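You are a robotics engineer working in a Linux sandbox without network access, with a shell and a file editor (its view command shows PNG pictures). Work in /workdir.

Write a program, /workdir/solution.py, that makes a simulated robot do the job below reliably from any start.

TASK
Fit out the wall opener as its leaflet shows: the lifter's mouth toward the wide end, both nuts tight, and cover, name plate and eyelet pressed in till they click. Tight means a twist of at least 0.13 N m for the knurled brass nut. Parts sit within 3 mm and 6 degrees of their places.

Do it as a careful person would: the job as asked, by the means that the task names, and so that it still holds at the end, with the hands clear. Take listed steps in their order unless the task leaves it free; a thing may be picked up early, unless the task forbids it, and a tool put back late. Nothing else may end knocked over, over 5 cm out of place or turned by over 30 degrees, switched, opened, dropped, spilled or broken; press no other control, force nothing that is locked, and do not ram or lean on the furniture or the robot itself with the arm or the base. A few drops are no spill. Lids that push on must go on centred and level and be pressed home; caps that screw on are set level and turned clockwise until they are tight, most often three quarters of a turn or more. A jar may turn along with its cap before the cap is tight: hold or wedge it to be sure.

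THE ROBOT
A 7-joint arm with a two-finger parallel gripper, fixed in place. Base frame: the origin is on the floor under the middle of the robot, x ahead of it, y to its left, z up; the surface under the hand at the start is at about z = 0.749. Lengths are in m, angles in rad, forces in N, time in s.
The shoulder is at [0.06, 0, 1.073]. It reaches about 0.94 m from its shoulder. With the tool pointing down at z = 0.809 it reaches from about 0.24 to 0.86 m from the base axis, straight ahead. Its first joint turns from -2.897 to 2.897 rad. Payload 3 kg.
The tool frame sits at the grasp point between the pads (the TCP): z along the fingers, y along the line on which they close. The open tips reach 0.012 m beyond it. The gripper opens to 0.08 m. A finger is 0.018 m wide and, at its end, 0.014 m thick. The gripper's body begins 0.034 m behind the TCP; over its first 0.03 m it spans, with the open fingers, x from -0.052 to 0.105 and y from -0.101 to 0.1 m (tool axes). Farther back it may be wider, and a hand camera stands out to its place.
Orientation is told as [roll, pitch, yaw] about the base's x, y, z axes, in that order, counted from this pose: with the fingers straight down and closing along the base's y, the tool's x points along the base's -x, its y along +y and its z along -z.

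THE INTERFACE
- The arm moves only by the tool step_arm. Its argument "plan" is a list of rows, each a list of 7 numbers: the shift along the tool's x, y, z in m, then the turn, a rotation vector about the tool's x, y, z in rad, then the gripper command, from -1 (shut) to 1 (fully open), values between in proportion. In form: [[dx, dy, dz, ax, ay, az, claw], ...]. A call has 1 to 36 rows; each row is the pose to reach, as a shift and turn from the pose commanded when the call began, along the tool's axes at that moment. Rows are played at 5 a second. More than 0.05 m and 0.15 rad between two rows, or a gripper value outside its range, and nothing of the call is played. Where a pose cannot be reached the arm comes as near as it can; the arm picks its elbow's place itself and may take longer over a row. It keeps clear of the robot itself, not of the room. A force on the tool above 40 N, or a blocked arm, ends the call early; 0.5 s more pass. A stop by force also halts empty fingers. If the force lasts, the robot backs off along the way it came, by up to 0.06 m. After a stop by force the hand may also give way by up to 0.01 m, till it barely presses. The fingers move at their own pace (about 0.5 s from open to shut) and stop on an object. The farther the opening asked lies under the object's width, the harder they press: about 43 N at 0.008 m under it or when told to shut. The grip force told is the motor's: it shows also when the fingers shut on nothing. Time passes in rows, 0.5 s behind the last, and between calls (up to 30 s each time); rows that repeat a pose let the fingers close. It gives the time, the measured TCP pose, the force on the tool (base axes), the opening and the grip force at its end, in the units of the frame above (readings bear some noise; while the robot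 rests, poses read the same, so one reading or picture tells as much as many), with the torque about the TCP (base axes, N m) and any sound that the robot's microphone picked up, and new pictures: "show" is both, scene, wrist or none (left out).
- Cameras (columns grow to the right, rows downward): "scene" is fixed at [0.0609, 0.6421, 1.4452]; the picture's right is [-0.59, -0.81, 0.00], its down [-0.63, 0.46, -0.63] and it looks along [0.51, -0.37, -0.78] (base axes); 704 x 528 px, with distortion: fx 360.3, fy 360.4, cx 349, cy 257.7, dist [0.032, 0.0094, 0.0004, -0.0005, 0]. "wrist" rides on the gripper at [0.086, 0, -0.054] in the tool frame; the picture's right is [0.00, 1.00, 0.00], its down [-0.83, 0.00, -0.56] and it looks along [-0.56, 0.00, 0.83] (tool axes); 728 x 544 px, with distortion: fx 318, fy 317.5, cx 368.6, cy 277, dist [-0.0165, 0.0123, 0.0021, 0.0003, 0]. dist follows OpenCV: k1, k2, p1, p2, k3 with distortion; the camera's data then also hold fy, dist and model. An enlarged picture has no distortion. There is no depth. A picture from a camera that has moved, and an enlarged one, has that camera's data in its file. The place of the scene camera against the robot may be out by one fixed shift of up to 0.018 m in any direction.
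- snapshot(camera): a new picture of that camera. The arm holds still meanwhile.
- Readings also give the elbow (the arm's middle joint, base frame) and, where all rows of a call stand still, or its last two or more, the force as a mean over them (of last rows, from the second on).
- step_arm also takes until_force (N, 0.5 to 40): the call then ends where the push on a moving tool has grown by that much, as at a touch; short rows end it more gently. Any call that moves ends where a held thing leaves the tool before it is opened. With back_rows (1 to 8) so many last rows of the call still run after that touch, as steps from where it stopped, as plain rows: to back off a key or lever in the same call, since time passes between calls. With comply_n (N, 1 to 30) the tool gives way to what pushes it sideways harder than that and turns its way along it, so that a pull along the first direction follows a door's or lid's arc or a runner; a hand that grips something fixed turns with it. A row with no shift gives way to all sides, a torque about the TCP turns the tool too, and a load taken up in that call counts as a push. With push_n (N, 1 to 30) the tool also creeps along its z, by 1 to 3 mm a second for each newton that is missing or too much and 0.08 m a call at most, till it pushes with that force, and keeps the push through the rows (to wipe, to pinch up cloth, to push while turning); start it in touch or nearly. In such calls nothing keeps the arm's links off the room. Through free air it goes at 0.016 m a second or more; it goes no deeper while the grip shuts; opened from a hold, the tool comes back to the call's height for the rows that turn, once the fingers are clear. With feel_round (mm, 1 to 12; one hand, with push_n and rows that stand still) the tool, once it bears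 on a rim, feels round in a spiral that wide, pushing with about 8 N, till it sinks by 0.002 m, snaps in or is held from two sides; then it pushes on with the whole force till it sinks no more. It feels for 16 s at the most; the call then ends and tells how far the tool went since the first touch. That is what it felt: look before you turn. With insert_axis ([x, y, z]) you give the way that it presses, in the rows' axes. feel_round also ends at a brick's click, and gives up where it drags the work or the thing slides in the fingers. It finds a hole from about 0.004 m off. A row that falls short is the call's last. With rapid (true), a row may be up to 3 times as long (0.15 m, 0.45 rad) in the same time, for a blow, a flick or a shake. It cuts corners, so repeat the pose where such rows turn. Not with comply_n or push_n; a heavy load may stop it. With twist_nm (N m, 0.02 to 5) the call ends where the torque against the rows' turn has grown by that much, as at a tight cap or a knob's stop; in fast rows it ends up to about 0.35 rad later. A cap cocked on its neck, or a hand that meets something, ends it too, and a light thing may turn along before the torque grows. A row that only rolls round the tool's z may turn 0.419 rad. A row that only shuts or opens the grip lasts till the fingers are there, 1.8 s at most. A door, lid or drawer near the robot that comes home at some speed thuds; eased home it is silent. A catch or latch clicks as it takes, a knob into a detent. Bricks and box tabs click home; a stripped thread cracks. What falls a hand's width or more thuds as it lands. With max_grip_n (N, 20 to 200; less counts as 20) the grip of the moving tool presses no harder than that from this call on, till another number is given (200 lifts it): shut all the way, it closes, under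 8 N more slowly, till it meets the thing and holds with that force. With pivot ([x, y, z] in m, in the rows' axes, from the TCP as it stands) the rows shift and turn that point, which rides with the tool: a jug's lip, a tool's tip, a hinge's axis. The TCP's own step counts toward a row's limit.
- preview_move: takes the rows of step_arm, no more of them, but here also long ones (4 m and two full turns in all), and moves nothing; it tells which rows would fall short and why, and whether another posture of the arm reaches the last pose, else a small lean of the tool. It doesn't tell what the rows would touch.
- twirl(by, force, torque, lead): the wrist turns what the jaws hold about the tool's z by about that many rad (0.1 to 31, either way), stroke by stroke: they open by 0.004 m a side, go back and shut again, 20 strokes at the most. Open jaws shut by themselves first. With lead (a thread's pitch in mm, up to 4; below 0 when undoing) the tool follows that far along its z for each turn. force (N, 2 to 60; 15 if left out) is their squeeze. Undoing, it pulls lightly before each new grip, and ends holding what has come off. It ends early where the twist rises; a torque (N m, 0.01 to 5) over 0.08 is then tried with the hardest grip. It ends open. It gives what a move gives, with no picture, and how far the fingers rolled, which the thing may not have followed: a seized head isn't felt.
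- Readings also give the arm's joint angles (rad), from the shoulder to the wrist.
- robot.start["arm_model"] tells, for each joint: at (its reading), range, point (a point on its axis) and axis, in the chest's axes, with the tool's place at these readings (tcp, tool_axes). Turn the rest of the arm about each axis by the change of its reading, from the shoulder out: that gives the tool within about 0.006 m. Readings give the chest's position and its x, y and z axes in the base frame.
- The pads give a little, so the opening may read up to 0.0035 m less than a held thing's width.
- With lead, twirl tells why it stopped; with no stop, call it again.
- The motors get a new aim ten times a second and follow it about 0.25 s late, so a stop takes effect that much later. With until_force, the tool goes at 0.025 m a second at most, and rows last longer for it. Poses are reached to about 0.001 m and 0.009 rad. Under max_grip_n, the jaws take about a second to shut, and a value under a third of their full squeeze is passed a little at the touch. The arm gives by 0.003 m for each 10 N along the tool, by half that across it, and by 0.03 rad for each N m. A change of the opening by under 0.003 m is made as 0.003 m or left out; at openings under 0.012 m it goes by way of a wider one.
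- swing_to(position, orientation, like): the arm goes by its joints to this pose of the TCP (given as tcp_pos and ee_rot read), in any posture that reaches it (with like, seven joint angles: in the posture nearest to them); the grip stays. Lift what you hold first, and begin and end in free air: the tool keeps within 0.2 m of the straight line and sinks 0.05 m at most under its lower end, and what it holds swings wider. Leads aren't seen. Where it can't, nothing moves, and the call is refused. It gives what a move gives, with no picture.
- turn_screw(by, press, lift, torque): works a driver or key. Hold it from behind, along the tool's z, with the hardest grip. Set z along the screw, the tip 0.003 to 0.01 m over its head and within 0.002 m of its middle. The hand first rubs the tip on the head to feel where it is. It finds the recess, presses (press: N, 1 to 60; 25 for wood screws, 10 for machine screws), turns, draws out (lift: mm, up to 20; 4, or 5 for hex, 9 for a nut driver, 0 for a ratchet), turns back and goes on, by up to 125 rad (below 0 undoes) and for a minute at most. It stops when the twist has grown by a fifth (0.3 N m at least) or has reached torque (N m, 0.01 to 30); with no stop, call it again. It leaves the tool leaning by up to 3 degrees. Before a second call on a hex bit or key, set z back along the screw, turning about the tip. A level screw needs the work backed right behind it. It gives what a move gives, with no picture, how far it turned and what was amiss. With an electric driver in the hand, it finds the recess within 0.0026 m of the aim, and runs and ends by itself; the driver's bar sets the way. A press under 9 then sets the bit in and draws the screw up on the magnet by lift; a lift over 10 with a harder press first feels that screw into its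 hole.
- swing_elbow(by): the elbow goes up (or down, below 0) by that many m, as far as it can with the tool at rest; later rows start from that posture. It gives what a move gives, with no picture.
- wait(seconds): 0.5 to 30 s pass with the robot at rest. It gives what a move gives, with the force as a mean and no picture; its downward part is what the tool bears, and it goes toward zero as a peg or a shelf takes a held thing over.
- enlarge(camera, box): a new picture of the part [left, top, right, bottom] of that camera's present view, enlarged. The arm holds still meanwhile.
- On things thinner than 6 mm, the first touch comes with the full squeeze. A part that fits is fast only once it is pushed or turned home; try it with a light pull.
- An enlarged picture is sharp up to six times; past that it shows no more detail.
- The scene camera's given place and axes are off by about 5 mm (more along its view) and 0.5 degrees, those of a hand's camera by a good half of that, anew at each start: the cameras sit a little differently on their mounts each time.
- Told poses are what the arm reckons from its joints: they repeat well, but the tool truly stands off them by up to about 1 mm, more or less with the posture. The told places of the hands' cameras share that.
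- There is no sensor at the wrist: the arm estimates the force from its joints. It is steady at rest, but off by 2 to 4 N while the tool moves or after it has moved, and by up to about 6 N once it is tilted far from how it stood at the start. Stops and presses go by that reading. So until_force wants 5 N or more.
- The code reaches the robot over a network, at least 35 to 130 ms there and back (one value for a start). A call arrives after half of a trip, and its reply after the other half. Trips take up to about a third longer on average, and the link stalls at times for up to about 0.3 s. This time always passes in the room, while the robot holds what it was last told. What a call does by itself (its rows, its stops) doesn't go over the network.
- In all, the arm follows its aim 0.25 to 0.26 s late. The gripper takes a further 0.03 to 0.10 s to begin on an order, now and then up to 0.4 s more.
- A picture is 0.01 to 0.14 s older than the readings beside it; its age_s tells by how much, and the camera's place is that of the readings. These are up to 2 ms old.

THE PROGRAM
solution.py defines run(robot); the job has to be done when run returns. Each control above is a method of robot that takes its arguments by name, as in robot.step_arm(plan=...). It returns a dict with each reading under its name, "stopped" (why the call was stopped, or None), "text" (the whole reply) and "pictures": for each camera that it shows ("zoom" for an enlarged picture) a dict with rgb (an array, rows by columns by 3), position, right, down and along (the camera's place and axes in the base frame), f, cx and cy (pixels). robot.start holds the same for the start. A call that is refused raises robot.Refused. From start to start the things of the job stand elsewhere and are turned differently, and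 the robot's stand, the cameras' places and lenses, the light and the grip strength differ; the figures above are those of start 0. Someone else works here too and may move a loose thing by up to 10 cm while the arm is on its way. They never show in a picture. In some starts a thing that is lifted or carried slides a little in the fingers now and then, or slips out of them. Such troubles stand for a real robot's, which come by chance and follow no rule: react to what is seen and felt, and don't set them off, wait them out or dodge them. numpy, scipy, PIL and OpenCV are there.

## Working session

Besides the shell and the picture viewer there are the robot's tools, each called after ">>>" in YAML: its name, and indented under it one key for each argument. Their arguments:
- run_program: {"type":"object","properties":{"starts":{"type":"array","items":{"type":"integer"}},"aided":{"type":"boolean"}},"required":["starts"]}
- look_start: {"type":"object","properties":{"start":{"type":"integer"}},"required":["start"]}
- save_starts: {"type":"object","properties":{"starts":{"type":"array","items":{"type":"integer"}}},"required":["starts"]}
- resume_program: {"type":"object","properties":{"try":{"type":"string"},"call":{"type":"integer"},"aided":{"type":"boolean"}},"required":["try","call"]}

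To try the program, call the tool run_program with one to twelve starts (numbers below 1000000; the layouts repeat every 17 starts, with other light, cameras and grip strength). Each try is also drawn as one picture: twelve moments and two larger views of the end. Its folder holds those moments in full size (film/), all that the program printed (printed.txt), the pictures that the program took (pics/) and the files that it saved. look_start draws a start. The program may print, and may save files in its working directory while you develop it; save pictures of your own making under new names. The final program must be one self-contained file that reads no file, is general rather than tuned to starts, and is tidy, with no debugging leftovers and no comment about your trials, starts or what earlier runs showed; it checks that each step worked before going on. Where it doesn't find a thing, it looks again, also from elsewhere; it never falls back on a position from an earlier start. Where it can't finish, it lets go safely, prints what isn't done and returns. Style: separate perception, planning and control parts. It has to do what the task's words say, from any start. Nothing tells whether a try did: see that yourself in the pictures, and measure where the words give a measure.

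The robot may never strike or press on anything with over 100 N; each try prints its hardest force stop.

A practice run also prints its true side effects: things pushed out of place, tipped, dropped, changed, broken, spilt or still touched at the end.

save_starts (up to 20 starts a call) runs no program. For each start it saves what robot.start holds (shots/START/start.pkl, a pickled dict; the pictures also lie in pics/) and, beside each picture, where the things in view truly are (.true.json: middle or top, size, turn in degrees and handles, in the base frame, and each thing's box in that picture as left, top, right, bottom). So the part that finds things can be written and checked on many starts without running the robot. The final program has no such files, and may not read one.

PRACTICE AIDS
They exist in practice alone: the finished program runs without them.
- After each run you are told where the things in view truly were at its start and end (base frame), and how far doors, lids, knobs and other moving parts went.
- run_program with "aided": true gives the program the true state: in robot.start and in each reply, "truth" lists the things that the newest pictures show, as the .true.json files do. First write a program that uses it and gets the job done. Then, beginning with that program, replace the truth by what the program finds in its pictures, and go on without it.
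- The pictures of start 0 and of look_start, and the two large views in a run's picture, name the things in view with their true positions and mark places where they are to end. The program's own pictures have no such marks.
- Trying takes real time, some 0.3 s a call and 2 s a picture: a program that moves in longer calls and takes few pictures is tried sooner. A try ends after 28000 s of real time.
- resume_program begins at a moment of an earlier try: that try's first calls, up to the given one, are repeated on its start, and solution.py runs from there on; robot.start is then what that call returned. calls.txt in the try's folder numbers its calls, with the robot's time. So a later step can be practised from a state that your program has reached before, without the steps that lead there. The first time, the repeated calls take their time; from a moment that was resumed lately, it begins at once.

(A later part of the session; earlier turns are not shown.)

```bash
cd /workdir; cut -c1-300 runs/004_start0/printed.txt | head -50
```

```text
[0.5006, 0.46, 0.9992] [0.0, 0.0, -0.002] [0.5  0.46 1.  ] None
[0.5707, 0.3544, 0.8563] [-0.002, 0.595, 0.001] [0.5710462  0.355      0.85711723] None
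3.81 times; it has an f, cx and cy of its own
[0.5301, 0.3548, 0.8199] [0.002, 0.0, -0.005] [0.53  0.355 0.82 ] None
2.84 times; it has an f, cx and cy of its own
[0.571, 0.4142, 0.8564] [0.002, 0.595, 0.002] [0.5710462  0.415      0.85711723] None
5.06 times; it has an f, cx and cy of its own
[0.5303, 0.4151, 0.8192] [-0.005, 0.002, 0.002] [0.53  0.415 0.82 ] None
3.79 times; it has an f, cx and cy of its own
[0.5706, 0.4794, 0.8563] [0.003, 0.594, 0.0] [0.5710462  0.48       0.85711723] None
3.38 times; it has an f, cx and cy of its own
[0.5305, 0.4801, 0.8194] [-0.005, 0.002, -0.005] [0.53 0.48 0.82] None
2.51 times; it has an f, cx and cy of its own
[0.5596, 0.5482, 0.8466] [0.0, 0.429, 0.0] [0.5710462  0.575      0.85711723] None
4.65 times; it has an f, cx and cy of its own
[0.5252, 0.5486, 0.803] [0.003, -0.162, -0.005] [0.53  0.575 0.82 ] None
3.42 times; it has an f, cx and cy of its own
[0.4299, 0.4332, 0.8884] [0.004, -0.16, -0.005] [0.45 0.46 0.92] None
[0.3772, 0.6477, 0.7975] [-0.002, 0.433, -0.003] [0.3830462  0.674      0.83911723] None
2.25 times; it has an f, cx and cy of its own
[0.3435, 0.6492, 0.7723] [0.021, -0.169, -0.009] [0.342 0.674 0.812] None
1.81 times; it has an f, cx and cy of its own
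[0.3411, 0.6473, 0.7658] [-0.159, 0.002, 1.571] [0.342 0.674 0.812] None
2.03 times; it has an f, cx and cy of its own
[0.3434, 0.6511, 0.761] [-0.033, -0.143, 0.553] [0.342 0.674 0.792] None
1.81 times; it has an f, cx and cy of its own
[0.3434, 0.6524, 0.7631] [-0.113, 0.071, 2.105] [0.342 0.674 0.792] None
1.93 times; it has an f, cx and cy of its own
[0.3507, 0.653, 0.7563] [0.061, 0.159, -2.623] [0.342 0.674 0.792] None
1.61 times; it has an f, cx and cy of its own
[0.3347, 0.6471, 0.8043] [-0.161, 0.002, 1.567] [0.342 0.674 0.852] None
[0.3235, 0.6481, 0.8729] [-0.002, -0.162, 0.002] [0.342 0.674 0.922] None
[0.4468, 0.4524, 0.8043] [-0.002, 0.436, -0.003] [0.4530462  0.479      0.83411723] None
3.50 times; it has an f, cx and cy of its own
[0.4105, 0.4526, 0.7712] [-0.001, -0.162, 0.0] [0.412 0.479 0.807] None
2.70 times; it has an f, cx and cy of its own
[0.4107, 0.4523, 0.771] [-0.164, 0.002, 1.567] [0.412 0.479 0.807] None
3.09 times; it has an f, cx and cy of its own
[0.3928, 0.4525, 0.8795] [0.0, -0.161, -0.002] [0.412 0.479 0.917] None
[0.3905, 0.4784, 0.796] [0.0, 0.429, -0.004] [0.3960462  0.505      0.83511723] None
5.69 times; it has an f, cx and cy of its own
[0.3556, 0.4803, 0.77] [-0.011, -0.164, 0.002] [0.355 0.505 0.808] None
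4.58 times; it has an f, cx and cy of its own
[0.3543, 0.4785, 0.7627] [-0.161, -0.003, 1.567] [0.355 0.505 0.808] None
5.10 times; it has an f, cx and cy of its own
[0.3364, 0.4787, 0.8718] [0.0, -0.164, 0.002] [0.355 0.505 0.918] None
[0.407, 0.3329, 0.7992] [0.003, 0.429, -0.001] [0.4130462  0.36       0.83511723] None
5.86 times; it has an f, cx and cy of its own
[0.3711, 0.3337, 0.7654] [-0.002, -0.166, -0.004] [0.372 0.36  0.808] None
4.51 times; it has an f, cx and cy of its own
```

```bash
cd /workdir; cat > tmp/grid.py <<'E'
import sys,cv2,numpy as np,glob
def grid(files,out,cols=3,w=660,h=494):
    t=[]
    for f in files:
        im=cv2.imread(f) if isinstance(f,str) else f
        s=min(w/im.shape[1],h/im.shape[0]); im=cv2.resize(im,None,fx=s,fy=s,interpolation=cv2.INTER_AREA)
        c=np.zeros((h,w,3),np.uint8); c[:im.shape[0],:im.shape[1]]=im[:h,:w]
        if isinstance(f,str): cv2.putText(c,f.split('/')[-1][:-4],(5,18),0,0.6,(0,0,255),2)
        t.append(c)
    while len(t)%cols: t.append(np.zeros((h,w,3),np.uint8))
    cv2.imwrite(out,np.vstack([np.hstack(t[i:i+cols]) for i in range(0,len(t),cols)]))
if __name__=='__main__':
    grid(sys.argv[3:],sys.argv[1],int(sys.argv[2]),*( (660,494) if int(sys.argv[2])<=3 else (480,360)))
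E
python3 tmp/grid.py tmp/a.png 3 $(ls runs/004_start0/pics/*zoom.png | head -9)
```

```text
(no output)
```

View /workdir/tmp/a.png

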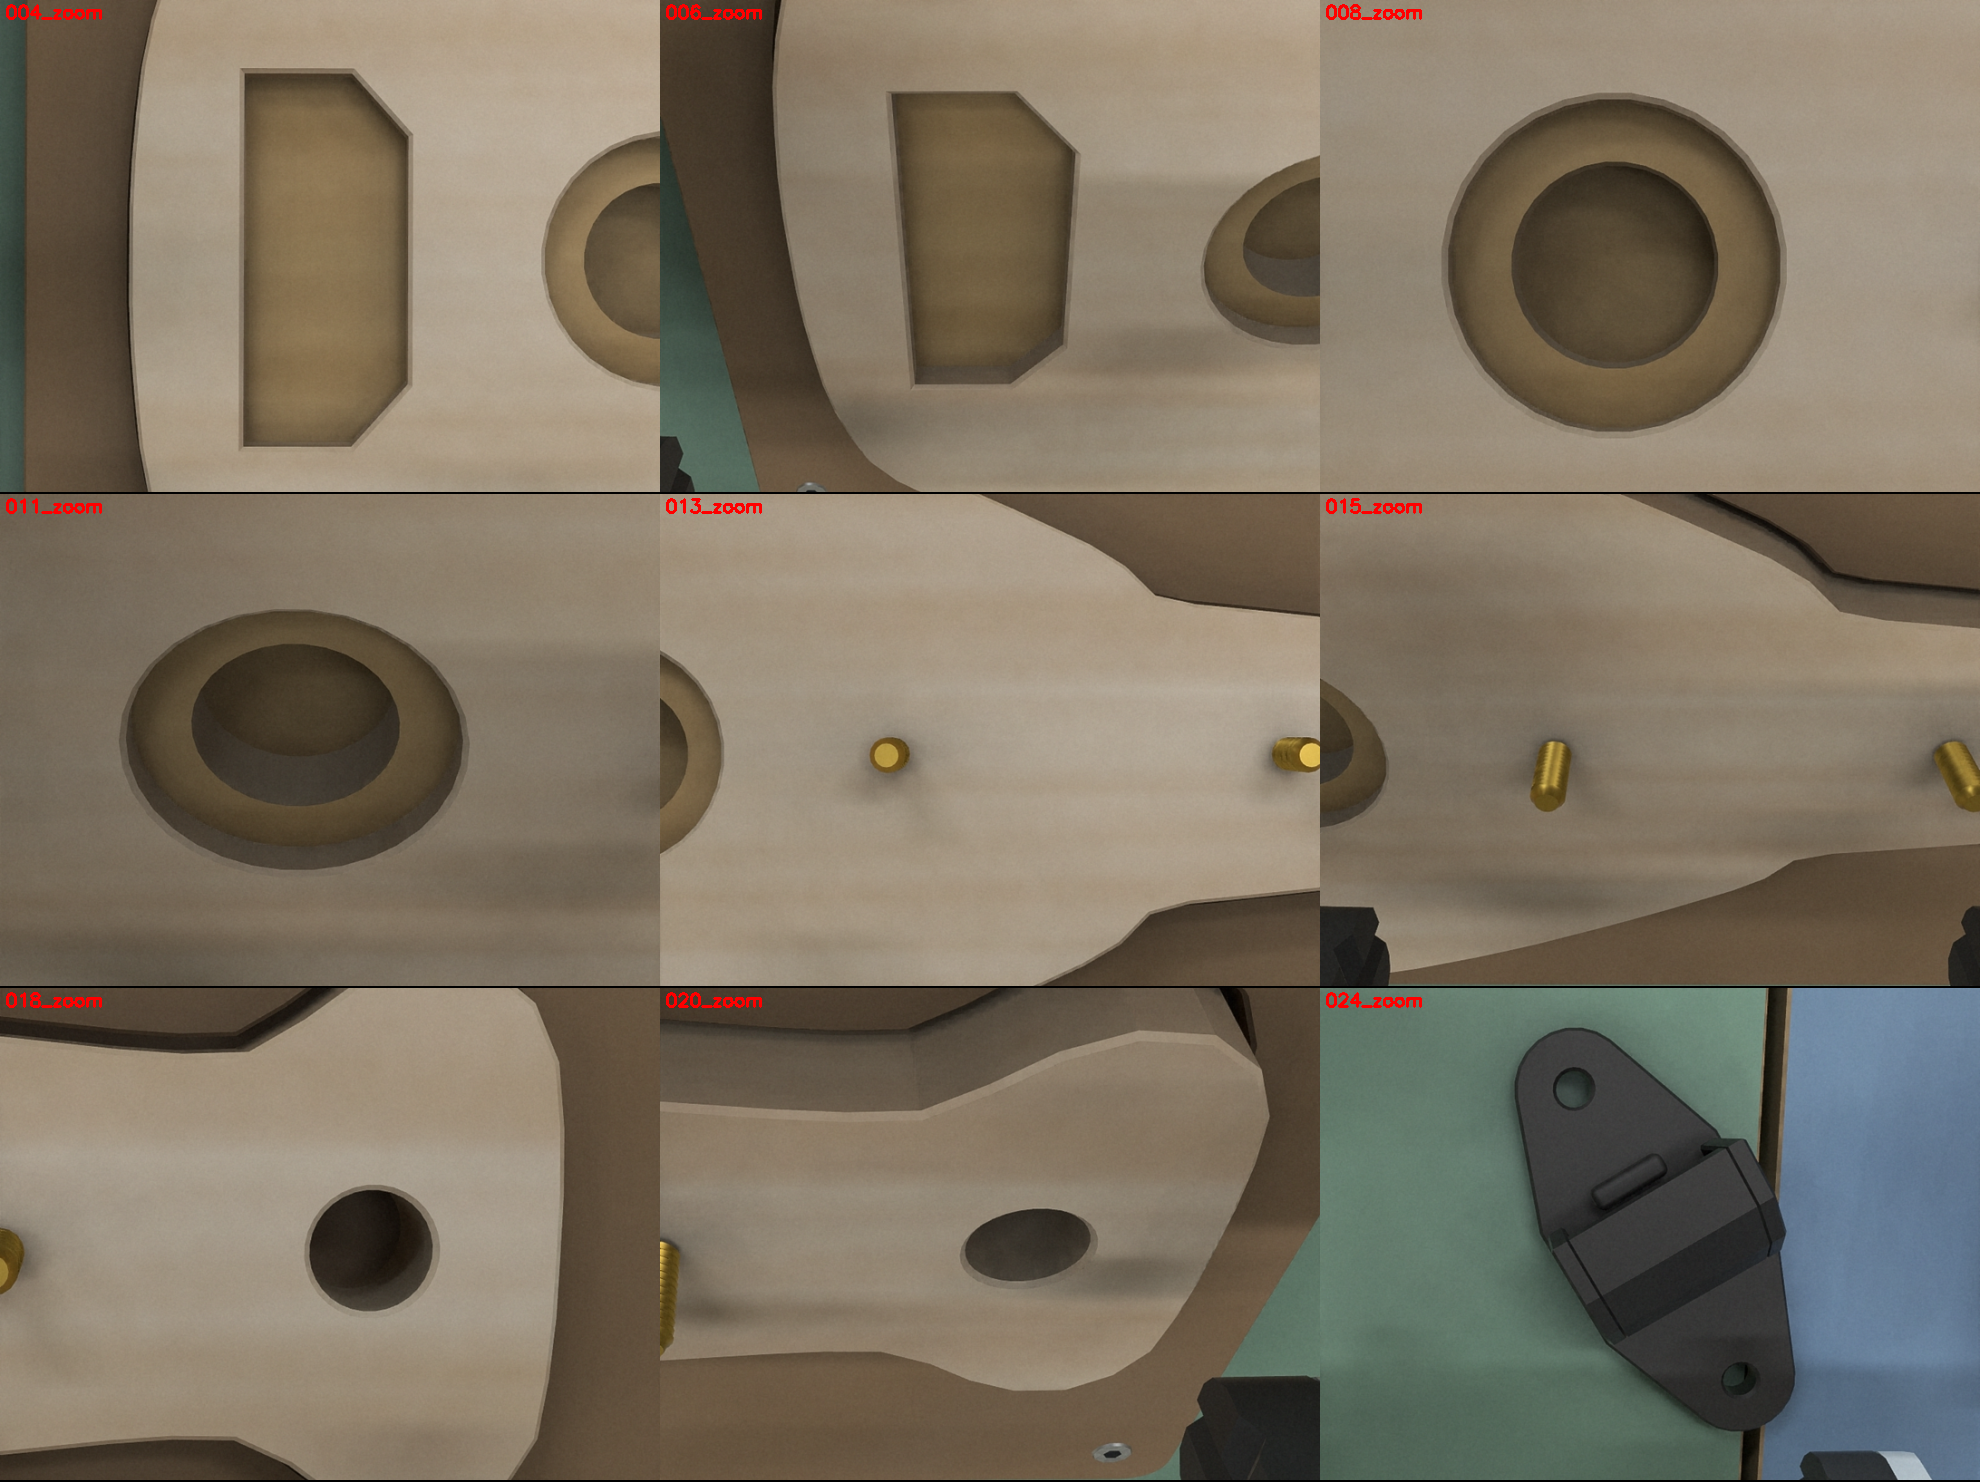

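```bash
cd /workdir; python3 tmp/grid.py tmp/a.png 4 $(ls runs/004_start0/pics/*zoom.png | tail -n +10)
```

```text
(no output)
```

View /workdir/tmp/a.png

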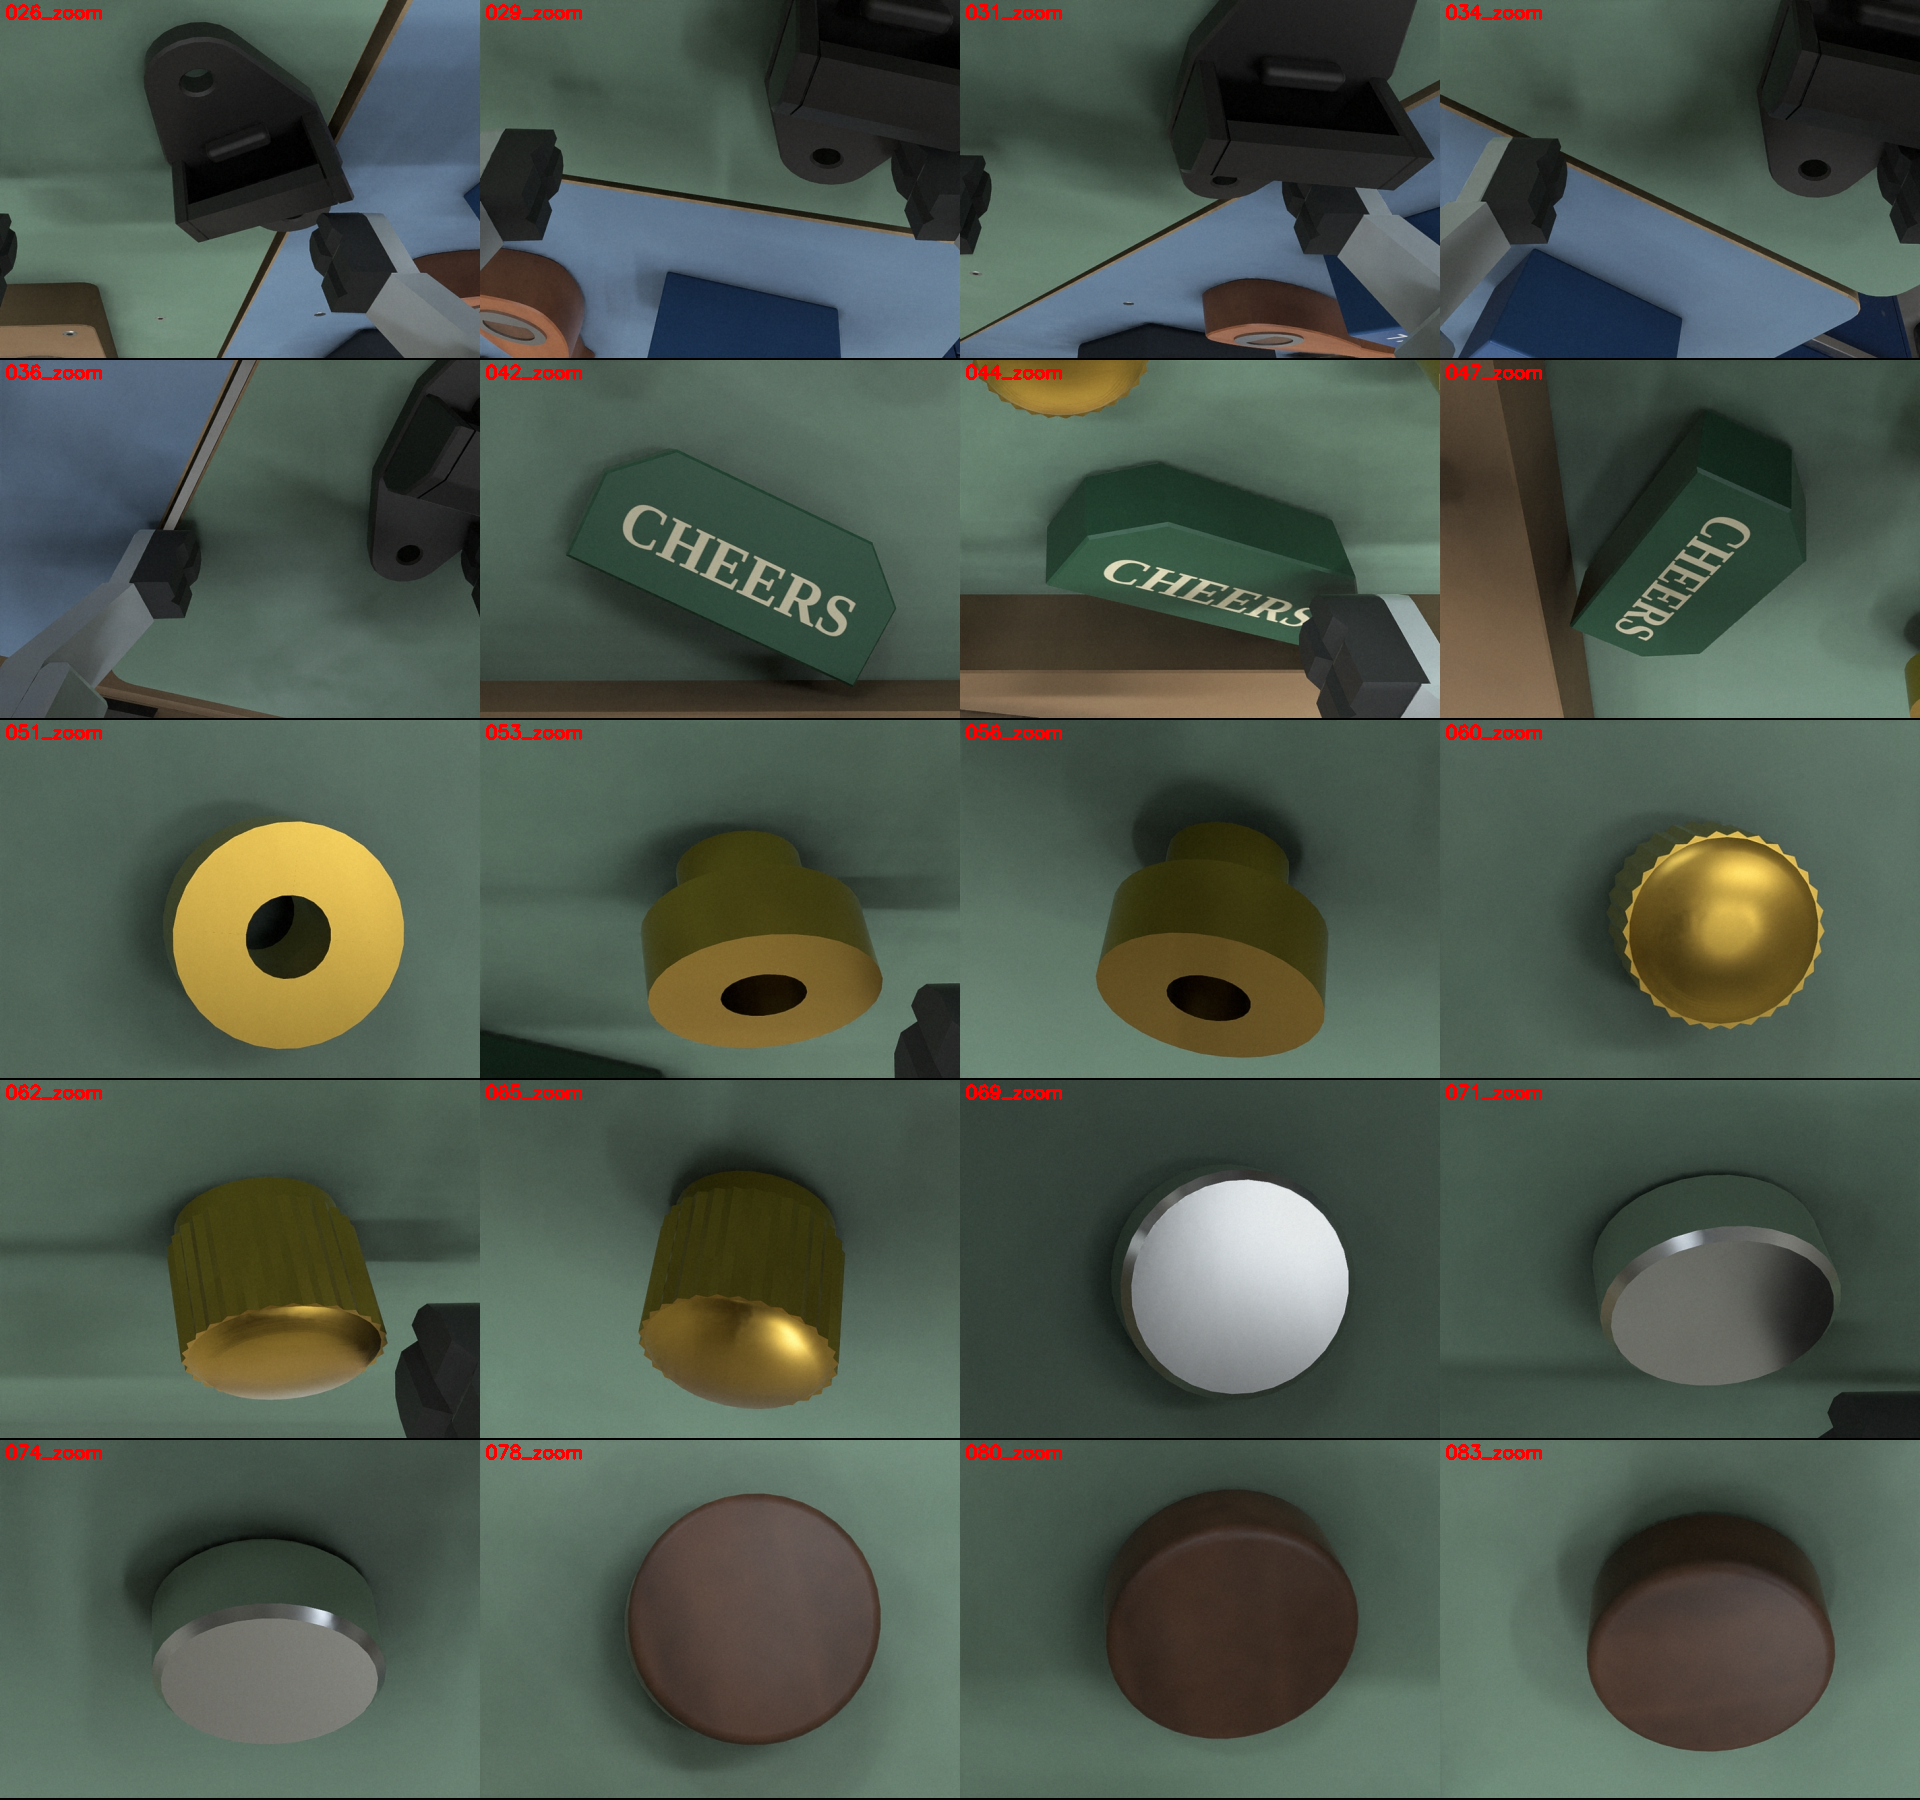

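```bash
cd /workdir; cat > tmp/base.py <<'E'
import numpy as np, json, cv2, pickle
from scipy.spatial.transform import Rotation as Rot
R0=np.diag([-1.,1,-1])
def Rof(e): return Rot.from_euler('xyz',e).as_matrix()@R0
CAM=np.array([0.086,0,-0.054])
class A:
    def __init__(s,r):
        s.r=r; s.o=r.start; s.sync(); s.g=r.start['finger_gap']/0.04-1; s.data=[]
    def sync(s):
        s.p=np.array(s.o['tcp_pos']); s.R=Rof(s.o['ee_rot'])
    def go(s,p,R,show=None,hold=3,step=0.04,**k):
        p=np.array(p,float)
        d=s.R.T@(p-s.p); w=Rot.from_matrix(s.R.T@R).as_rotvec()
        n=int(max(1,np.ceil(np.linalg.norm(d)/step),np.ceil(np.linalg.norm(w)/0.14)))
        rows=[list(d*(i+1)/n)+list(w*(i+1)/n)+[s.g] for i in range(n)]
        rows+=[rows[-1]]*hold
        if show: k['show']=show
        o=s.r.step_arm(plan=rows,**k); s.p=p; s.R=R; s.o=o
        e=np.array(o['tcp_pos'])-p; er=Rot.from_matrix(Rof(o['ee_rot'])@R.T).as_rotvec()
        print(np.round(p,4),'err',np.round(e*1e3,1),np.round(er*1e3,0),o['contact_force'],o.get('mean force'),o['finger_gap'],o['grip_force'],o['stopped'],{k:v for k,v in o.items() if k not in KNOWN})
        if o['stopped'] or np.linalg.norm(e)>0.004:
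            print(o['text']); s.sync()
        return o
    def zoom(s,P,half,tag=''):
        p=np.array(s.o['tcp_pos']); R=Rof(s.o['ee_rot'])
        c=p+R@CAM
        ax=R@np.array([[0,1,0],[-0.8285,0,-0.56],[-0.56,0,0.8285]]).T
        q=ax.T@(np.array(P)-c)
        u=368.6+318*q[0]/q[2]; v=277+318*q[1]/q[2]; h=318*half/q[2]
        o=s.r.enlarge(camera='wrist',box=[int(max(0,u-h*1.338)),int(max(0,v-h)),int(min(728,u+h*1.338)),int(min(544,v+h))])
        s.data.append(dict(tag=tag,pic=o['pictures']['zoom'],o={k:v for k,v in s.o.items() if k!='pictures'}))
    def top(s,P,dist,yaw=0,pitch=0.594):
        R=Rof([0,pitch,yaw])
        s.go(np.array(P)-R@(CAM+dist*np.array([-0.56,0,0.8285])),R)
    def save(s): pickle.dump(s.data,open('data.pkl','wb'))
KNOWN={'stopped','text','clock','tcp_pos','ee_rot','contact_force','mean force','ft_torque','finger_gap','grip_force','joint angles','elbow','chest position','chest axes','pictures','truth',"joints allow a turn about the tool's z of"}
E
cat tmp/base.py > solution.py; cat >> solution.py <<'E'
def run(robot):
    T={}
    for t in robot.start['truth']: T.setdefault(t['name'],t)
    a=A(robot)
    C=np.array([0.53,0.41,0.77])
    for yaw in (0,0.8,1.57,2.4,3.1,3.9):
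        for pitch,d in ((0,0.2),(0.45,0.22)):
            a.top(C+[0,0.005,0],d,yaw,pitch); a.zoom(C,0.11,'plq')
    a.top(C,0.22,2,0.3)
    a.top(C,0.22,0.6,0.3)
    for y,h in((-0.105,0.045),(-0.045,0.03),(0.015,0.015),(0.085,0.015),(0.118,0.02)):
        P=C+[0,y,0]
        for yaw,pitch,d in ((0,0.5,0.16),(0,0,0.13),(1.57,0,0.13)):
            a.top(P,d,yaw,pitch); a.zoom(P,h,'feat')
    P=np.array(T['hooded iron lifter']['centre']); y0=np.radians(94)
    a.top(P,0.2,0,0.594);a.zoom(P,0.05,'lif')
    a.top(P,0.2,y0,0.594);a.zoom(P,0.055,'lif')
    for yaw in (y0-np.pi/2,y0-np.pi/4,y0,y0+np.pi/4,y0+np.pi/2,y0+np.pi*0.8):
        a.go(P+[0,0,0.05],Rof([0,0,yaw])); a.zoom(P,0.05,'lif')
    a.go(P+[0,0,0.1],Rof([0,0,1.57]))
    a.go(C+[-0.1,0,0.1],Rof([0,0,0]))
    for g in (1,0.5,0,-0.5,-1):
        a.g=g; a.go(a.p,a.R,hold=5)
        a.zoom(a.p,0.045 if g>0.2 else 0.025,'fing')
    print('small moves')
    for d in ([0.0003,0,0],[0.0003,0,0],[0.0003,0,0],[-0.0003,0,0],[-0.0003,0,0],[-0.0003,0,0],[0,0.0005,0],[0,0.0005,0],[0,-0.0005,0],[0,-0.0005,0],[0,0,-0.001],[0,0,-0.001],[0,0,-0.005],[0,0,0.001],[0,0,0],[0,0,0]):
        a.go(a.p+d,a.R)
    print(robot.preview_move(plan=[[-0.3,0.2,0,0,0,0,1]])['text'])
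    o=robot.preview_move(plan=[[-0.1,0.1,0,0,0,0,1]]);print(o)
    a.go([0.55,0.55,0.87],Rof([0,0,0]))
    o=a.go([0.57,0.64,0.87],Rof([0,0,0]));print(o['text'])
    a.go([0.5,0.5,0.87],Rof([0,0,0]))
    a.save()
E
```

```text
(no output)
```

>>> run_program:
  starts: [1]
  aided: true

```text
start 1: the program ran to its end; ended at 152 s after 105 calls; force stops 0; side effects: none; picture: runs/005_start1/film.png
truly, at the start (base frame, m): pot magnet middle [0.563, 0.623, 0.745], turned -34.0 degrees; hooded iron lifter middle [0.364, 0.464, 0.752], turned 94.0 degrees; walnut magnet cover middle [0.303, 0.205, 0.748], turned -74.0 degrees; green name plate middle [0.313, 0.357, 0.747], turned -136.0 degrees; brass hanging eyelet middle [0.375, 0.341, 0.748], turned -110.0 degrees; knurled brass nut middle [0.288, 0.267, 0.748], turned 139.0 degrees; knurled brass nut middle [0.383, 0.215, 0.748], turned 27.0 degrees; opener plaque middle [0.53, 0.41, 0.766], turned -90.0 degrees; caddy end panel middle [0.385, 0.155, 0.808], turned 0.0 degrees; caddy cross divider middle [0.363, 0.11, 0.779], turned 0.0 degrees; blue fixings pack middle [0.335, 0.73, 0.755], turned -95.0 degrees; caddy cross divider middle [0.565, 0.155, 0.779], turned 0.0 degrees; caddy end panel middle [0.543, 0.11, 0.808], turned 0.0 degrees
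truly, at the end (base frame, m): pot magnet middle [0.563, 0.623, 0.745], turned -34.0 degrees; hooded iron lifter middle [0.364, 0.464, 0.752], turned 94.0 degrees; walnut magnet cover middle [0.303, 0.205, 0.748], turned -74.0 degrees; green name plate middle [0.313, 0.357, 0.747], turned -136.0 degrees; brass hanging eyelet middle [0.375, 0.341, 0.748], turned -110.0 degrees; knurled brass nut middle [0.288, 0.267, 0.748], turned 139.0 degrees; knurled brass nut middle [0.383, 0.215, 0.748], turned 27.0 degrees; opener plaque middle [0.53, 0.41, 0.766], turned -90.0 degrees; cherry pocket opener middle [0.435, 0.775, 0.749], turned -87.0 degrees; shipping label middle [0.555, 0.79, 0.815], turned -90.0 degrees; blue fixings pack middle [0.335, 0.73, 0.755], turned -95.0 degrees; leaflet middle [0.802, 0.411, 0.873], turned -91.0 degrees; label feeder middle [0.581, 0.79, 0.777], turned -90.0 degrees; caddy cross divider middle [0.565, 0.155, 0.779], turned 0.0 degrees; caddy end panel middle [0.385, 0.155, 0.808], turned 0.0 degrees; caddy end panel middle [0.543, 0.11, 0.808], turned 0.0 degrees
truly, parts that move: brown carton right top flap turns from 90 (shut) to 0 (open) degrees: -0 at the start, -0 to -0 on the way, -0 at the end; brown carton right wall turns from 90 (shut) to 0 (open) degrees: 2 at the start, 2 to 2 on the way, 2 at the end
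55, 0.779], 'size': [0.131, 0.006, 0.069], 'yaw': 0.0, 'tilt': 0, 'foot_top_z': [0.745, 0.814]}, {'name': 'caddy cross divider', 'centre': [0.363, 0.11, 0.779], 'size': [0.131, 0.006, 0.069], 'yaw': 0.0, 'tilt': 0, 'foot_top_z': [0.745, 0.814]}, {'name': 'caddy end panel', 'centre': [0.543, 0.11, 0.808], 'size': [0.176, 0.009, 0.127], 'yaw': 0.0, 'tilt': 0, 'foot_top_z': [0.745, 0.872]}, {'name': 'blue fixings pack', 'centre': [0.335, 0.73, 0.755], 'size': [0.045, 0.07, 0.03], 'yaw': -95.0, 'tilt': 0, 'foot_top_z': [0.74, 0.77]}, {'name': 'pine slat', 'centre': [0.45, 0.065, 0.758], 'size': [0.012, 0.228, 0.026], 'yaw': -90.0, 'tilt': 0, 'foot_top_z': [0.745, 0.771]}, {'name': 'leaflet', 'centre': [0.802, 0.411, 0.873], 'size': [0.42, 0.193, 0.265], 'yaw': -91.0, 'tilt': 0, 'foot_top_z': [0.74, 1.005]}, {'name': 'cherry pocket opener', 'centre': [0.435, 0.775, 0.749], 'size': [0.128, 0.049, 0.019], 'yaw': -87.0, 'tilt': 0, 'foot_top_z': [0.74, 0.759]}], 'pictures': {}}
[0.55 0.55 0.87] err [-0.6  0.2 -0.3] [-0.  2.  2.] [-1.0, -1.0, -1.4] [-1.13, -0.87, -1.37] 0.0 21.7 None {}
[0.57 0.64 0.87] err [ -3.7 -11.1   0.1] [1. 0. 2.] [0.4, -2.2, -1.3] None 0.0 22.2 None {'out of reach, approached as far as the arm can': 'row 3 (row 3: the arm is stretched; short by 0.012 m and 0.0 rad)'}
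clock: 149.3
tcp_pos: [0.5663, 0.6289, 0.8701]
ee_rot: [0.001, 0.0, 0.002]
contact_force: [0.4, -2.2, -1.3]
ft_torque: [0.38, -0.05, 0.12]
finger_gap: 0.0
grip_force: 22.2
joint angles: [0.887, 1.306, 0.021, 0.475, -0.021, 1.361, 0.894]
elbow: [0.265, 0.2541, 1.0759]
out of reach, approached as far as the arm can: row 3 (row 3: the arm is stretched; short by 0.012 m and 0.0 rad)
joints allow a turn about the tool's z of: [1.222, -4.538]
chest position: [-0.0001, 0.0002, 1.073]
chest axes: [[1.0, 0.0, 0.0], [0.0, 1.0, 0.0], [0.0, 0.0, 1.0]]
clock: 149.3
tcp_pos: [0.5663, 0.6289, 0.8701]
ee_rot: [0.001, 0.0, 0.002]
contact_force: [0.4, -2.2, -1.3]
ft_torque: [0.38, -0.05, 0.12]
finger_gap: 0.0
grip_force: 22.2
joint angles: [0.887, 1.306, 0.021, 0.475, -0.021, 1.361, 0.894]
elbow: [0.265, 0.2541, 1.0759]
out of reach, approached as far as the arm can: row 3 (row 3: the arm is stretched; short by 0.012 m and 0.0 rad)
joints allow a turn about the tool's z of: [1.222, -4.538]
chest position: [-0.0001, 0.0002, 1.073]
chest axes: [[1.0, 0.0, 0.0], [0.0, 1.0, 0.0], [0.0, 0.0, 1.0]]
[0.5  0.5  0.87] err [ 0.  -0.4  0.2] [0. 0. 2.] [0.6, -0.1, -2.9] [0.08, -0.88, -2.67] 0.0 21.8 None {}
```

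```bash
cd /workdir; cut -c1-220 runs/005_start1/printed.txt | head -82; python3 - <<'E'
import sys; sys.path.insert(0,'tmp')
import pickle; from grid import grid
D=pickle.load(open('runs/005_start1/data.pkl','rb'))
grid([d['pic']['rgb'][...,::-1] for d in D if d['tag'] in('lif','fing')][:12],'tmp/a.png',3)
E
```

```text
[0.504  0.415  0.8817] err [ 0.2  0.1 -0.8] [ 0.  0. -3.] [0.4, -1.8, -2.4] [0.27, -1.38, -1.98] 0.08 0.1 None {}
[0.5523 0.415  0.9017] err [-0.3  0.3 -0.4] [-2. -0.  1.] [-0.9, -1.6, -1.2] [-1.18, -1.84, -0.9] 0.08 0.0 None {}
[0.5119 0.3963 0.8817] err [-0.6  0.1  0. ] [-2.  2.  1.] [0.9, 1.4, -1.2] [1.0, 0.94, -1.24] 0.08 0.0 None {}
[0.5455 0.431  0.9017] err [-0.  -0.1 -0.6] [-3. -3. -2.] [-0.2, -2.5, -0.2] [-0.13, -2.87, 0.27] 0.08 0.0 None {}
[0.53   0.389  0.8817] err [-0.7 -0.1  0.2] [-2.  0. -3.] [1.7, 0.1, -0.6] [1.24, 0.0, -0.33] 0.08 0.2 None {}
[0.53   0.4373 0.9017] err [-0.2 -0.6  0.4] [ 0.  3. -4.] [1.7, -2.3, 0.8] [1.31, -2.43, 0.85] 0.08 0.1 None {}
[0.5492 0.3974 0.8817] err [-0.2 -0.   0. ] [-1. -1. -2.] [1.3, -0.2, -1.3] [0.76, -0.17, -1.22] 0.08 0.1 None {}
[0.5136 0.4301 0.9017] err [-0.1  0.3 -0.1] [ 1. -3. -4.] [0.7, -1.3, 0.1] [0.75, -1.44, 0.23] 0.08 0.2 None {}
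[0.556  0.4139 0.8817] err [-0.1 -0.3 -0.1] [ 3. -0. -2.] [0.1, -1.6, 0.2] [-0.14, -1.17, 0.34] 0.08 0.0 None {}
[0.5077 0.4159 0.9017] err [-0.1 -0.1  0.1] [ 4.  1. -4.] [0.1, -1.1, -1.3] [0.32, -0.94, -1.33] 0.08 0.1 None {}
[0.5489 0.4329 0.8817] err [-0.1 -0.2 -0.1] [4. 3. 1.] [-1.3, -3.1, -1.4] [-1.17, -2.66, -1.55] 0.08 0.0 None {}
[0.5138 0.3997 0.9017] err [ 0.3 -0.3  0.1] [ 3.  3. -4.] [-0.2, -0.4, -3.0] [-0.18, -0.45, -3.17] 0.08 0.1 None {}
[0.529  0.4122 0.9035] err [-0.2  0.2 -0.1] [-2. -1. -1.] [0.8, -0.6, 0.0] [0.96, -1.11, 0.08] 0.08 0.1 None {}
[0.532  0.4113 0.9035] err [ 0.3 -0.4  0.1] [ 4.  1. -1.] [-1.2, 0.2, -1.2] [-0.94, -0.25, -0.8] 0.08 0.1 None {}
[0.5645 0.305  0.8407] err [-0.5  0.   0. ] [ 0.  1. -2.] [0.3, -2.3, -2.9] [-0.3, -2.26, -2.05] 0.08 0.0 None {}
[0.5432 0.305  0.8237] err [-0.3  0.1  0.3] [2. 4. 4.] [1.4, -0.3, -1.4] [1.45, -0.42, -0.84] 0.08 0.1 None {}
[0.53   0.3182 0.8237] err [-0.7  0.1  0.4] [ 2. -0.  1.] [1.9, -0.8, 0.1] [1.42, -0.78, -0.11] 0.08 0.1 None {}
[0.5645 0.365  0.8407] err [-0.4  0.1  0.5] [ 0. -1.  4.] [-1.3, -2.8, -0.6] [-1.14, -2.85, -1.09] 0.08 0.0 None {}
[0.5432 0.365  0.8237] err [-0.1  0.1  0.3] [ 0. -2.  0.] [-0.2, -2.6, 0.6] [0.37, -2.35, 0.04] 0.08 0.1 None {}
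[0.53   0.3782 0.8237] err [-0.   0.4 -0.2] [-2.  0. -3.] [2.3, -1.7, -0.6] [2.1, -1.49, -0.58] 0.08 0.1 None {}
[0.5645 0.425  0.8407] err [ 0.2 -0.3 -0.1] [ 2. -3. -1.] [0.8, -2.4, -1.0] [0.32, -2.29, -1.11] 0.08 0.0 None {}
[0.5432 0.425  0.8237] err [-0.4  0.3 -0. ] [ 2. -2.  4.] [0.4, -1.2, 0.5] [0.69, -0.9, 0.19] 0.08 0.1 None {}
[0.53   0.4382 0.8237] err [-0.3 -0.2  0.2] [-3.  0. -4.] [1.8, -1.1, -1.9] [1.39, -1.06, -1.74] 0.08 0.0 None {}
[0.5645 0.495  0.8407] err [-0.  -0.1  0.3] [ 0. -3.  0.] [-0.9, -3.2, -2.0] [-0.69, -2.87, -1.67] 0.08 0.0 None {}
[0.5432 0.495  0.8237] err [-0.5 -0.6  0.8] [ 2.  4. -4.] [1.7, -0.5, -1.1] [1.78, -0.41, -1.48] 0.08 0.1 None {}
[0.53   0.5082 0.8237] err [-0.5  0.4  0.2] [-4. -2.  1.] [0.3, -2.2, 0.1] [0.23, -1.53, -0.07] 0.08 0.0 None {}
[0.5645 0.528  0.8407] err [-0.9 -0.7 -0.2] [4. 1. 3.] [0.6, -2.0, -1.0] [0.04, -1.89, -1.15] 0.08 0.1 None {}
[0.5432 0.528  0.8237] err [ 0.2 -0.1  0.3] [ 0.  5. -4.] [0.5, -0.8, -1.4] [0.47, -1.08, -1.32] 0.08 0.0 None {}
[0.53   0.5412 0.8237] err [ 0.2 -0.2  0.7] [ 4.  2. -1.] [-0.1, -1.4, -1.4] [-0.12, -1.46, -1.55] 0.08 0.1 None {}
[0.405  0.464  0.8591] err [-0.2  0.3  0.2] [ 2. -2. -3.] [0.2, -2.9, -2.1] [-0.11, -2.94, -1.98] 0.08 0.0 None {}
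[0.3611 0.5049 0.8591] err [-0.3  0.   0.4] [ 2.  2. -3.] [3.3, -2.2, 0.9] [3.08, -2.41, 0.66] 0.08 0.1 None {}
[0.364 0.464 0.802] err [-0.2  0.1  0.4] [2. 2. 1.] [-0.2, -1.0, -1.4] [-0.23, -0.62, -0.92] 0.08 0.0 None {}
[0.364 0.464 0.802] err [ 0.  -0.2  0.5] [-2. -2. -5.] [-0.3, -1.9, -2.2] [-0.24, -1.78, -1.96] 0.08 0.1 None {}
[0.364 0.464 0.802] err [-0.2 -0.4  0.1] [2. 2. 0.] [-0.7, 0.0, 0.5] [-0.56, -0.39, 0.17] 0.08 0.0 None {}
[0.364 0.464 0.802] err [-0.1  0.5  0.3] [-0. -5.  2.] [0.9, 0.2, -0.8] [0.57, 0.25, -0.99] 0.08 0.0 None {}
[0.364 0.464 0.802] err [-0.2  0.3  0.3] [ 2.  0. -1.] [-0.5, -1.8, -0.8] [-0.21, -1.75, -0.91] 0.08 0.0 None {}
[0.364 0.464 0.802] err [-0.4  0.4 -0.1] [-3.  2. -4.] [0.2, 0.0, -1.3] [0.02, -0.18, -1.42] 0.08 0.1 None {}
[0.364 0.464 0.852] err [-0.2  0.5  0.1] [ 2. -0. -1.] [0.0, -1.0, -3.0] [0.13, -1.03, -3.03] 0.08 0.0 None {}
[0.43 0.41 0.87] err [-0.6  0.  -0.5] [0. 0. 2.] [-0.4, 0.1, -2.2] [-0.37, -0.23, -1.87] 0.08 0.1 None {}
[0.43 0.41 0.87] err [-0.6  0.  -0.5] [0. 0. 2.] [-0.4, 0.0, -2.1] [-0.33, 0.0, -2.13] 0.08 0.0 None {}
[0.43 0.41 0.87] err [-0.6  0.  -0.5] [0. 0. 2.] [-0.4, 0.1, -2.2] [-0.33, 0.02, -2.14] 0.06 0.0 None {}
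[0.43 0.41 0.87] err [-0.6  0.  -0.5] [0. 0. 2.] [-0.4, 0.0, -2.2] [-0.38, 0.06, -2.21] 0.04 0.1 None {}
[0.43 0.41 0.87] err [-0.6  0.  -0.5] [0. 0. 2.] [-0.5, 0.1, -2.2] [-0.39, 0.06, -2.22] 0.02 0.1 None {}
[0.43 0.41 0.87] err [-0.6  0.  -0.5] [0. 0. 2.] [-0.4, 0.0, -2.1] [-0.39, 0.06, -2.21] 0.0 22.3 None {}
small moves
[0.4303 0.41   0.87  ] err [-0.9  0.1 -0.5] [0. 0. 2.] [-0.3, 0.0, -2.2] [-0.36, 0.06, -2.2] 0.0 22.2 None {}
[0.4306 0.41   0.87  ] err [-0.6  0.5 -0.3] [0. 0. 2.] [0.6, 0.0, -0.8] [0.39, 0.01, -0.8] 0.0 21.6 None {}
[0.4309 0.41   0.87  ] err [-0.  -0.2 -0.2] [0. 0. 2.] [-0.7, 0.6, -0.6] [-0.55, 0.5, -0.55] 0.0 21.7 None {}
[0.4306 0.41   0.87  ] err [ 0.3 -0.2 -0.2] [0. 0. 2.] [-0.7, 0.7, -0.6] [-0.69, 0.6, -0.49] 0.0 21.8 None {}
[0.4303 0.41   0.87  ] err [-0.1  0.7 -0.4] [0. 0. 2.] [-1.9, -0.8, 0.4] [-1.79, -0.62, 0.26] 0.0 22.1 None {}
[0.43 0.41 0.87] err [-0.3  0.   0.5] [0. 0. 2.] [-1.5, 0.9, -2.2] [-1.34, 0.43, -1.86] 0.0 21.6 None {}
[0.43   0.4105 0.87  ] err [-0.3 -0.5  0.5] [0. 0. 2.] [-1.5, 1.0, -2.0] [-1.58, 0.92, -2.16] 0.0 21.6 None {}
[0.43  0.411 0.87 ] err [-0.3  0.5  0.6] [0. 0. 2.] [0.0, -1.2, -2.8] [-0.01, -1.12, -2.81] 0.0 21.9 None {}
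[0.43   0.4105 0.87  ] err [-0.7  0.3  0.1] [0. 0. 2.] [-0.1, -0.5, -2.6] [-0.15, -0.62, -2.34] 0.0 22.2 None {}
[0.43 0.41 0.87] err [-0.   0.1  0.3] [0. 0. 2.] [-0.3, -0.1, -1.9] [-0.41, -0.12, -2.06] 0.0 21.9 None {}
[0.43  0.41  0.869] err [-0.1  0.1  0.1] [0. 0. 2.] [-1.1, -0.1, -3.9] [-1.11, -0.11, -3.87] 0.0 21.9 None {}
[0.43  0.41  0.868] err [0.1 0.  0.3] [0. 0. 2.] [-0.9, -0.7, -2.2] [-0.83, -0.62, -2.31] 0.0 21.9 None {}
[0.43  0.41  0.863] err [-0.   0.   0.3] [0. 0. 2.] [-0.4, -0.8, -0.1] [-0.12, -0.42, -0.03] 0.0 22.0 None {}
[0.43  0.41  0.864] err [0.1 0.1 0.4] [0. 0. 2.] [-0.9, -1.6, -3.3] [-0.82, -1.56, -2.99] 0.0 21.8 None {}
[0.43  0.41  0.864] err [0.1 0.1 0.4] [0. 0. 2.] [-0.9, -1.5, -3.3] [-0.84, -1.56, -3.32] 0.0 22.0 None {}
[0.43  0.41  0.864] err [0.1 0.1 0.4] [0. 0. 2.] [-1.0, -1.4, -3.3] [-0.85, -1.52, -3.33] 0.0 21.8 None {}
would fall short: row 1 (row 1: the arm is stretched; short by 0.1 m and 0.0 rad; no clear posture reaches the last pose from here)
{'stopped': None, 'text': 'every row is in reach', 'every row is in reach': '', 'truth': [{'name': 'pot magnet', 'centre': [0.563, 0.623, 0.745], 'size': [0.025, 0.025, 0.01], 'yaw': -34.0, 'tilt': 0, 'foot_top_z': [0.74
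[0.55 0.55 0.87] err [-0.6  0.2 -0.3] [-0.  2.  2.] [-1.0, -1.0, -1.4] [-1.13, -0.87, -1.37] 0.0 21.7 None {}
[0.57 0.64 0.87] err [ -3.7 -11.1   0.1] [1. 0. 2.] [0.4, -2.2, -1.3] None 0.0 22.2 None {'out of reach, approached as far as the arm can': 'row 3 (row 3: the arm is stretched; short by 0.012 m and 0.0 rad)'}
clock: 149.3
tcp_pos: [0.5663, 0.6289, 0.8701]
ee_rot: [0.001, 0.0, 0.002]
contact_force: [0.4, -2.2, -1.3]
ft_torque: [0.38, -0.05, 0.12]
finger_gap: 0.0
grip_force: 22.2
joint angles: [0.887, 1.306, 0.021, 0.475, -0.021, 1.361, 0.894]
elbow: [0.265, 0.2541, 1.0759]
out of reach, approached as far as the arm can: row 3 (row 3: the arm is stretched; short by 0.012 m and 0.0 rad)
joints allow a turn about the tool's z of: [1.222, -4.538]
chest position: [-0.0001, 0.0002, 1.073]
chest axes: [[1.0, 0.0, 0.0], [0.0, 1.0, 0.0], [0.0, 0.0, 1.0]]
clock: 149.3
tcp_pos: [0.5663, 0.6289, 0.8701]
ee_rot: [0.001, 0.0, 0.002]
contact_force: [0.4, -2.2, -1.3]
```

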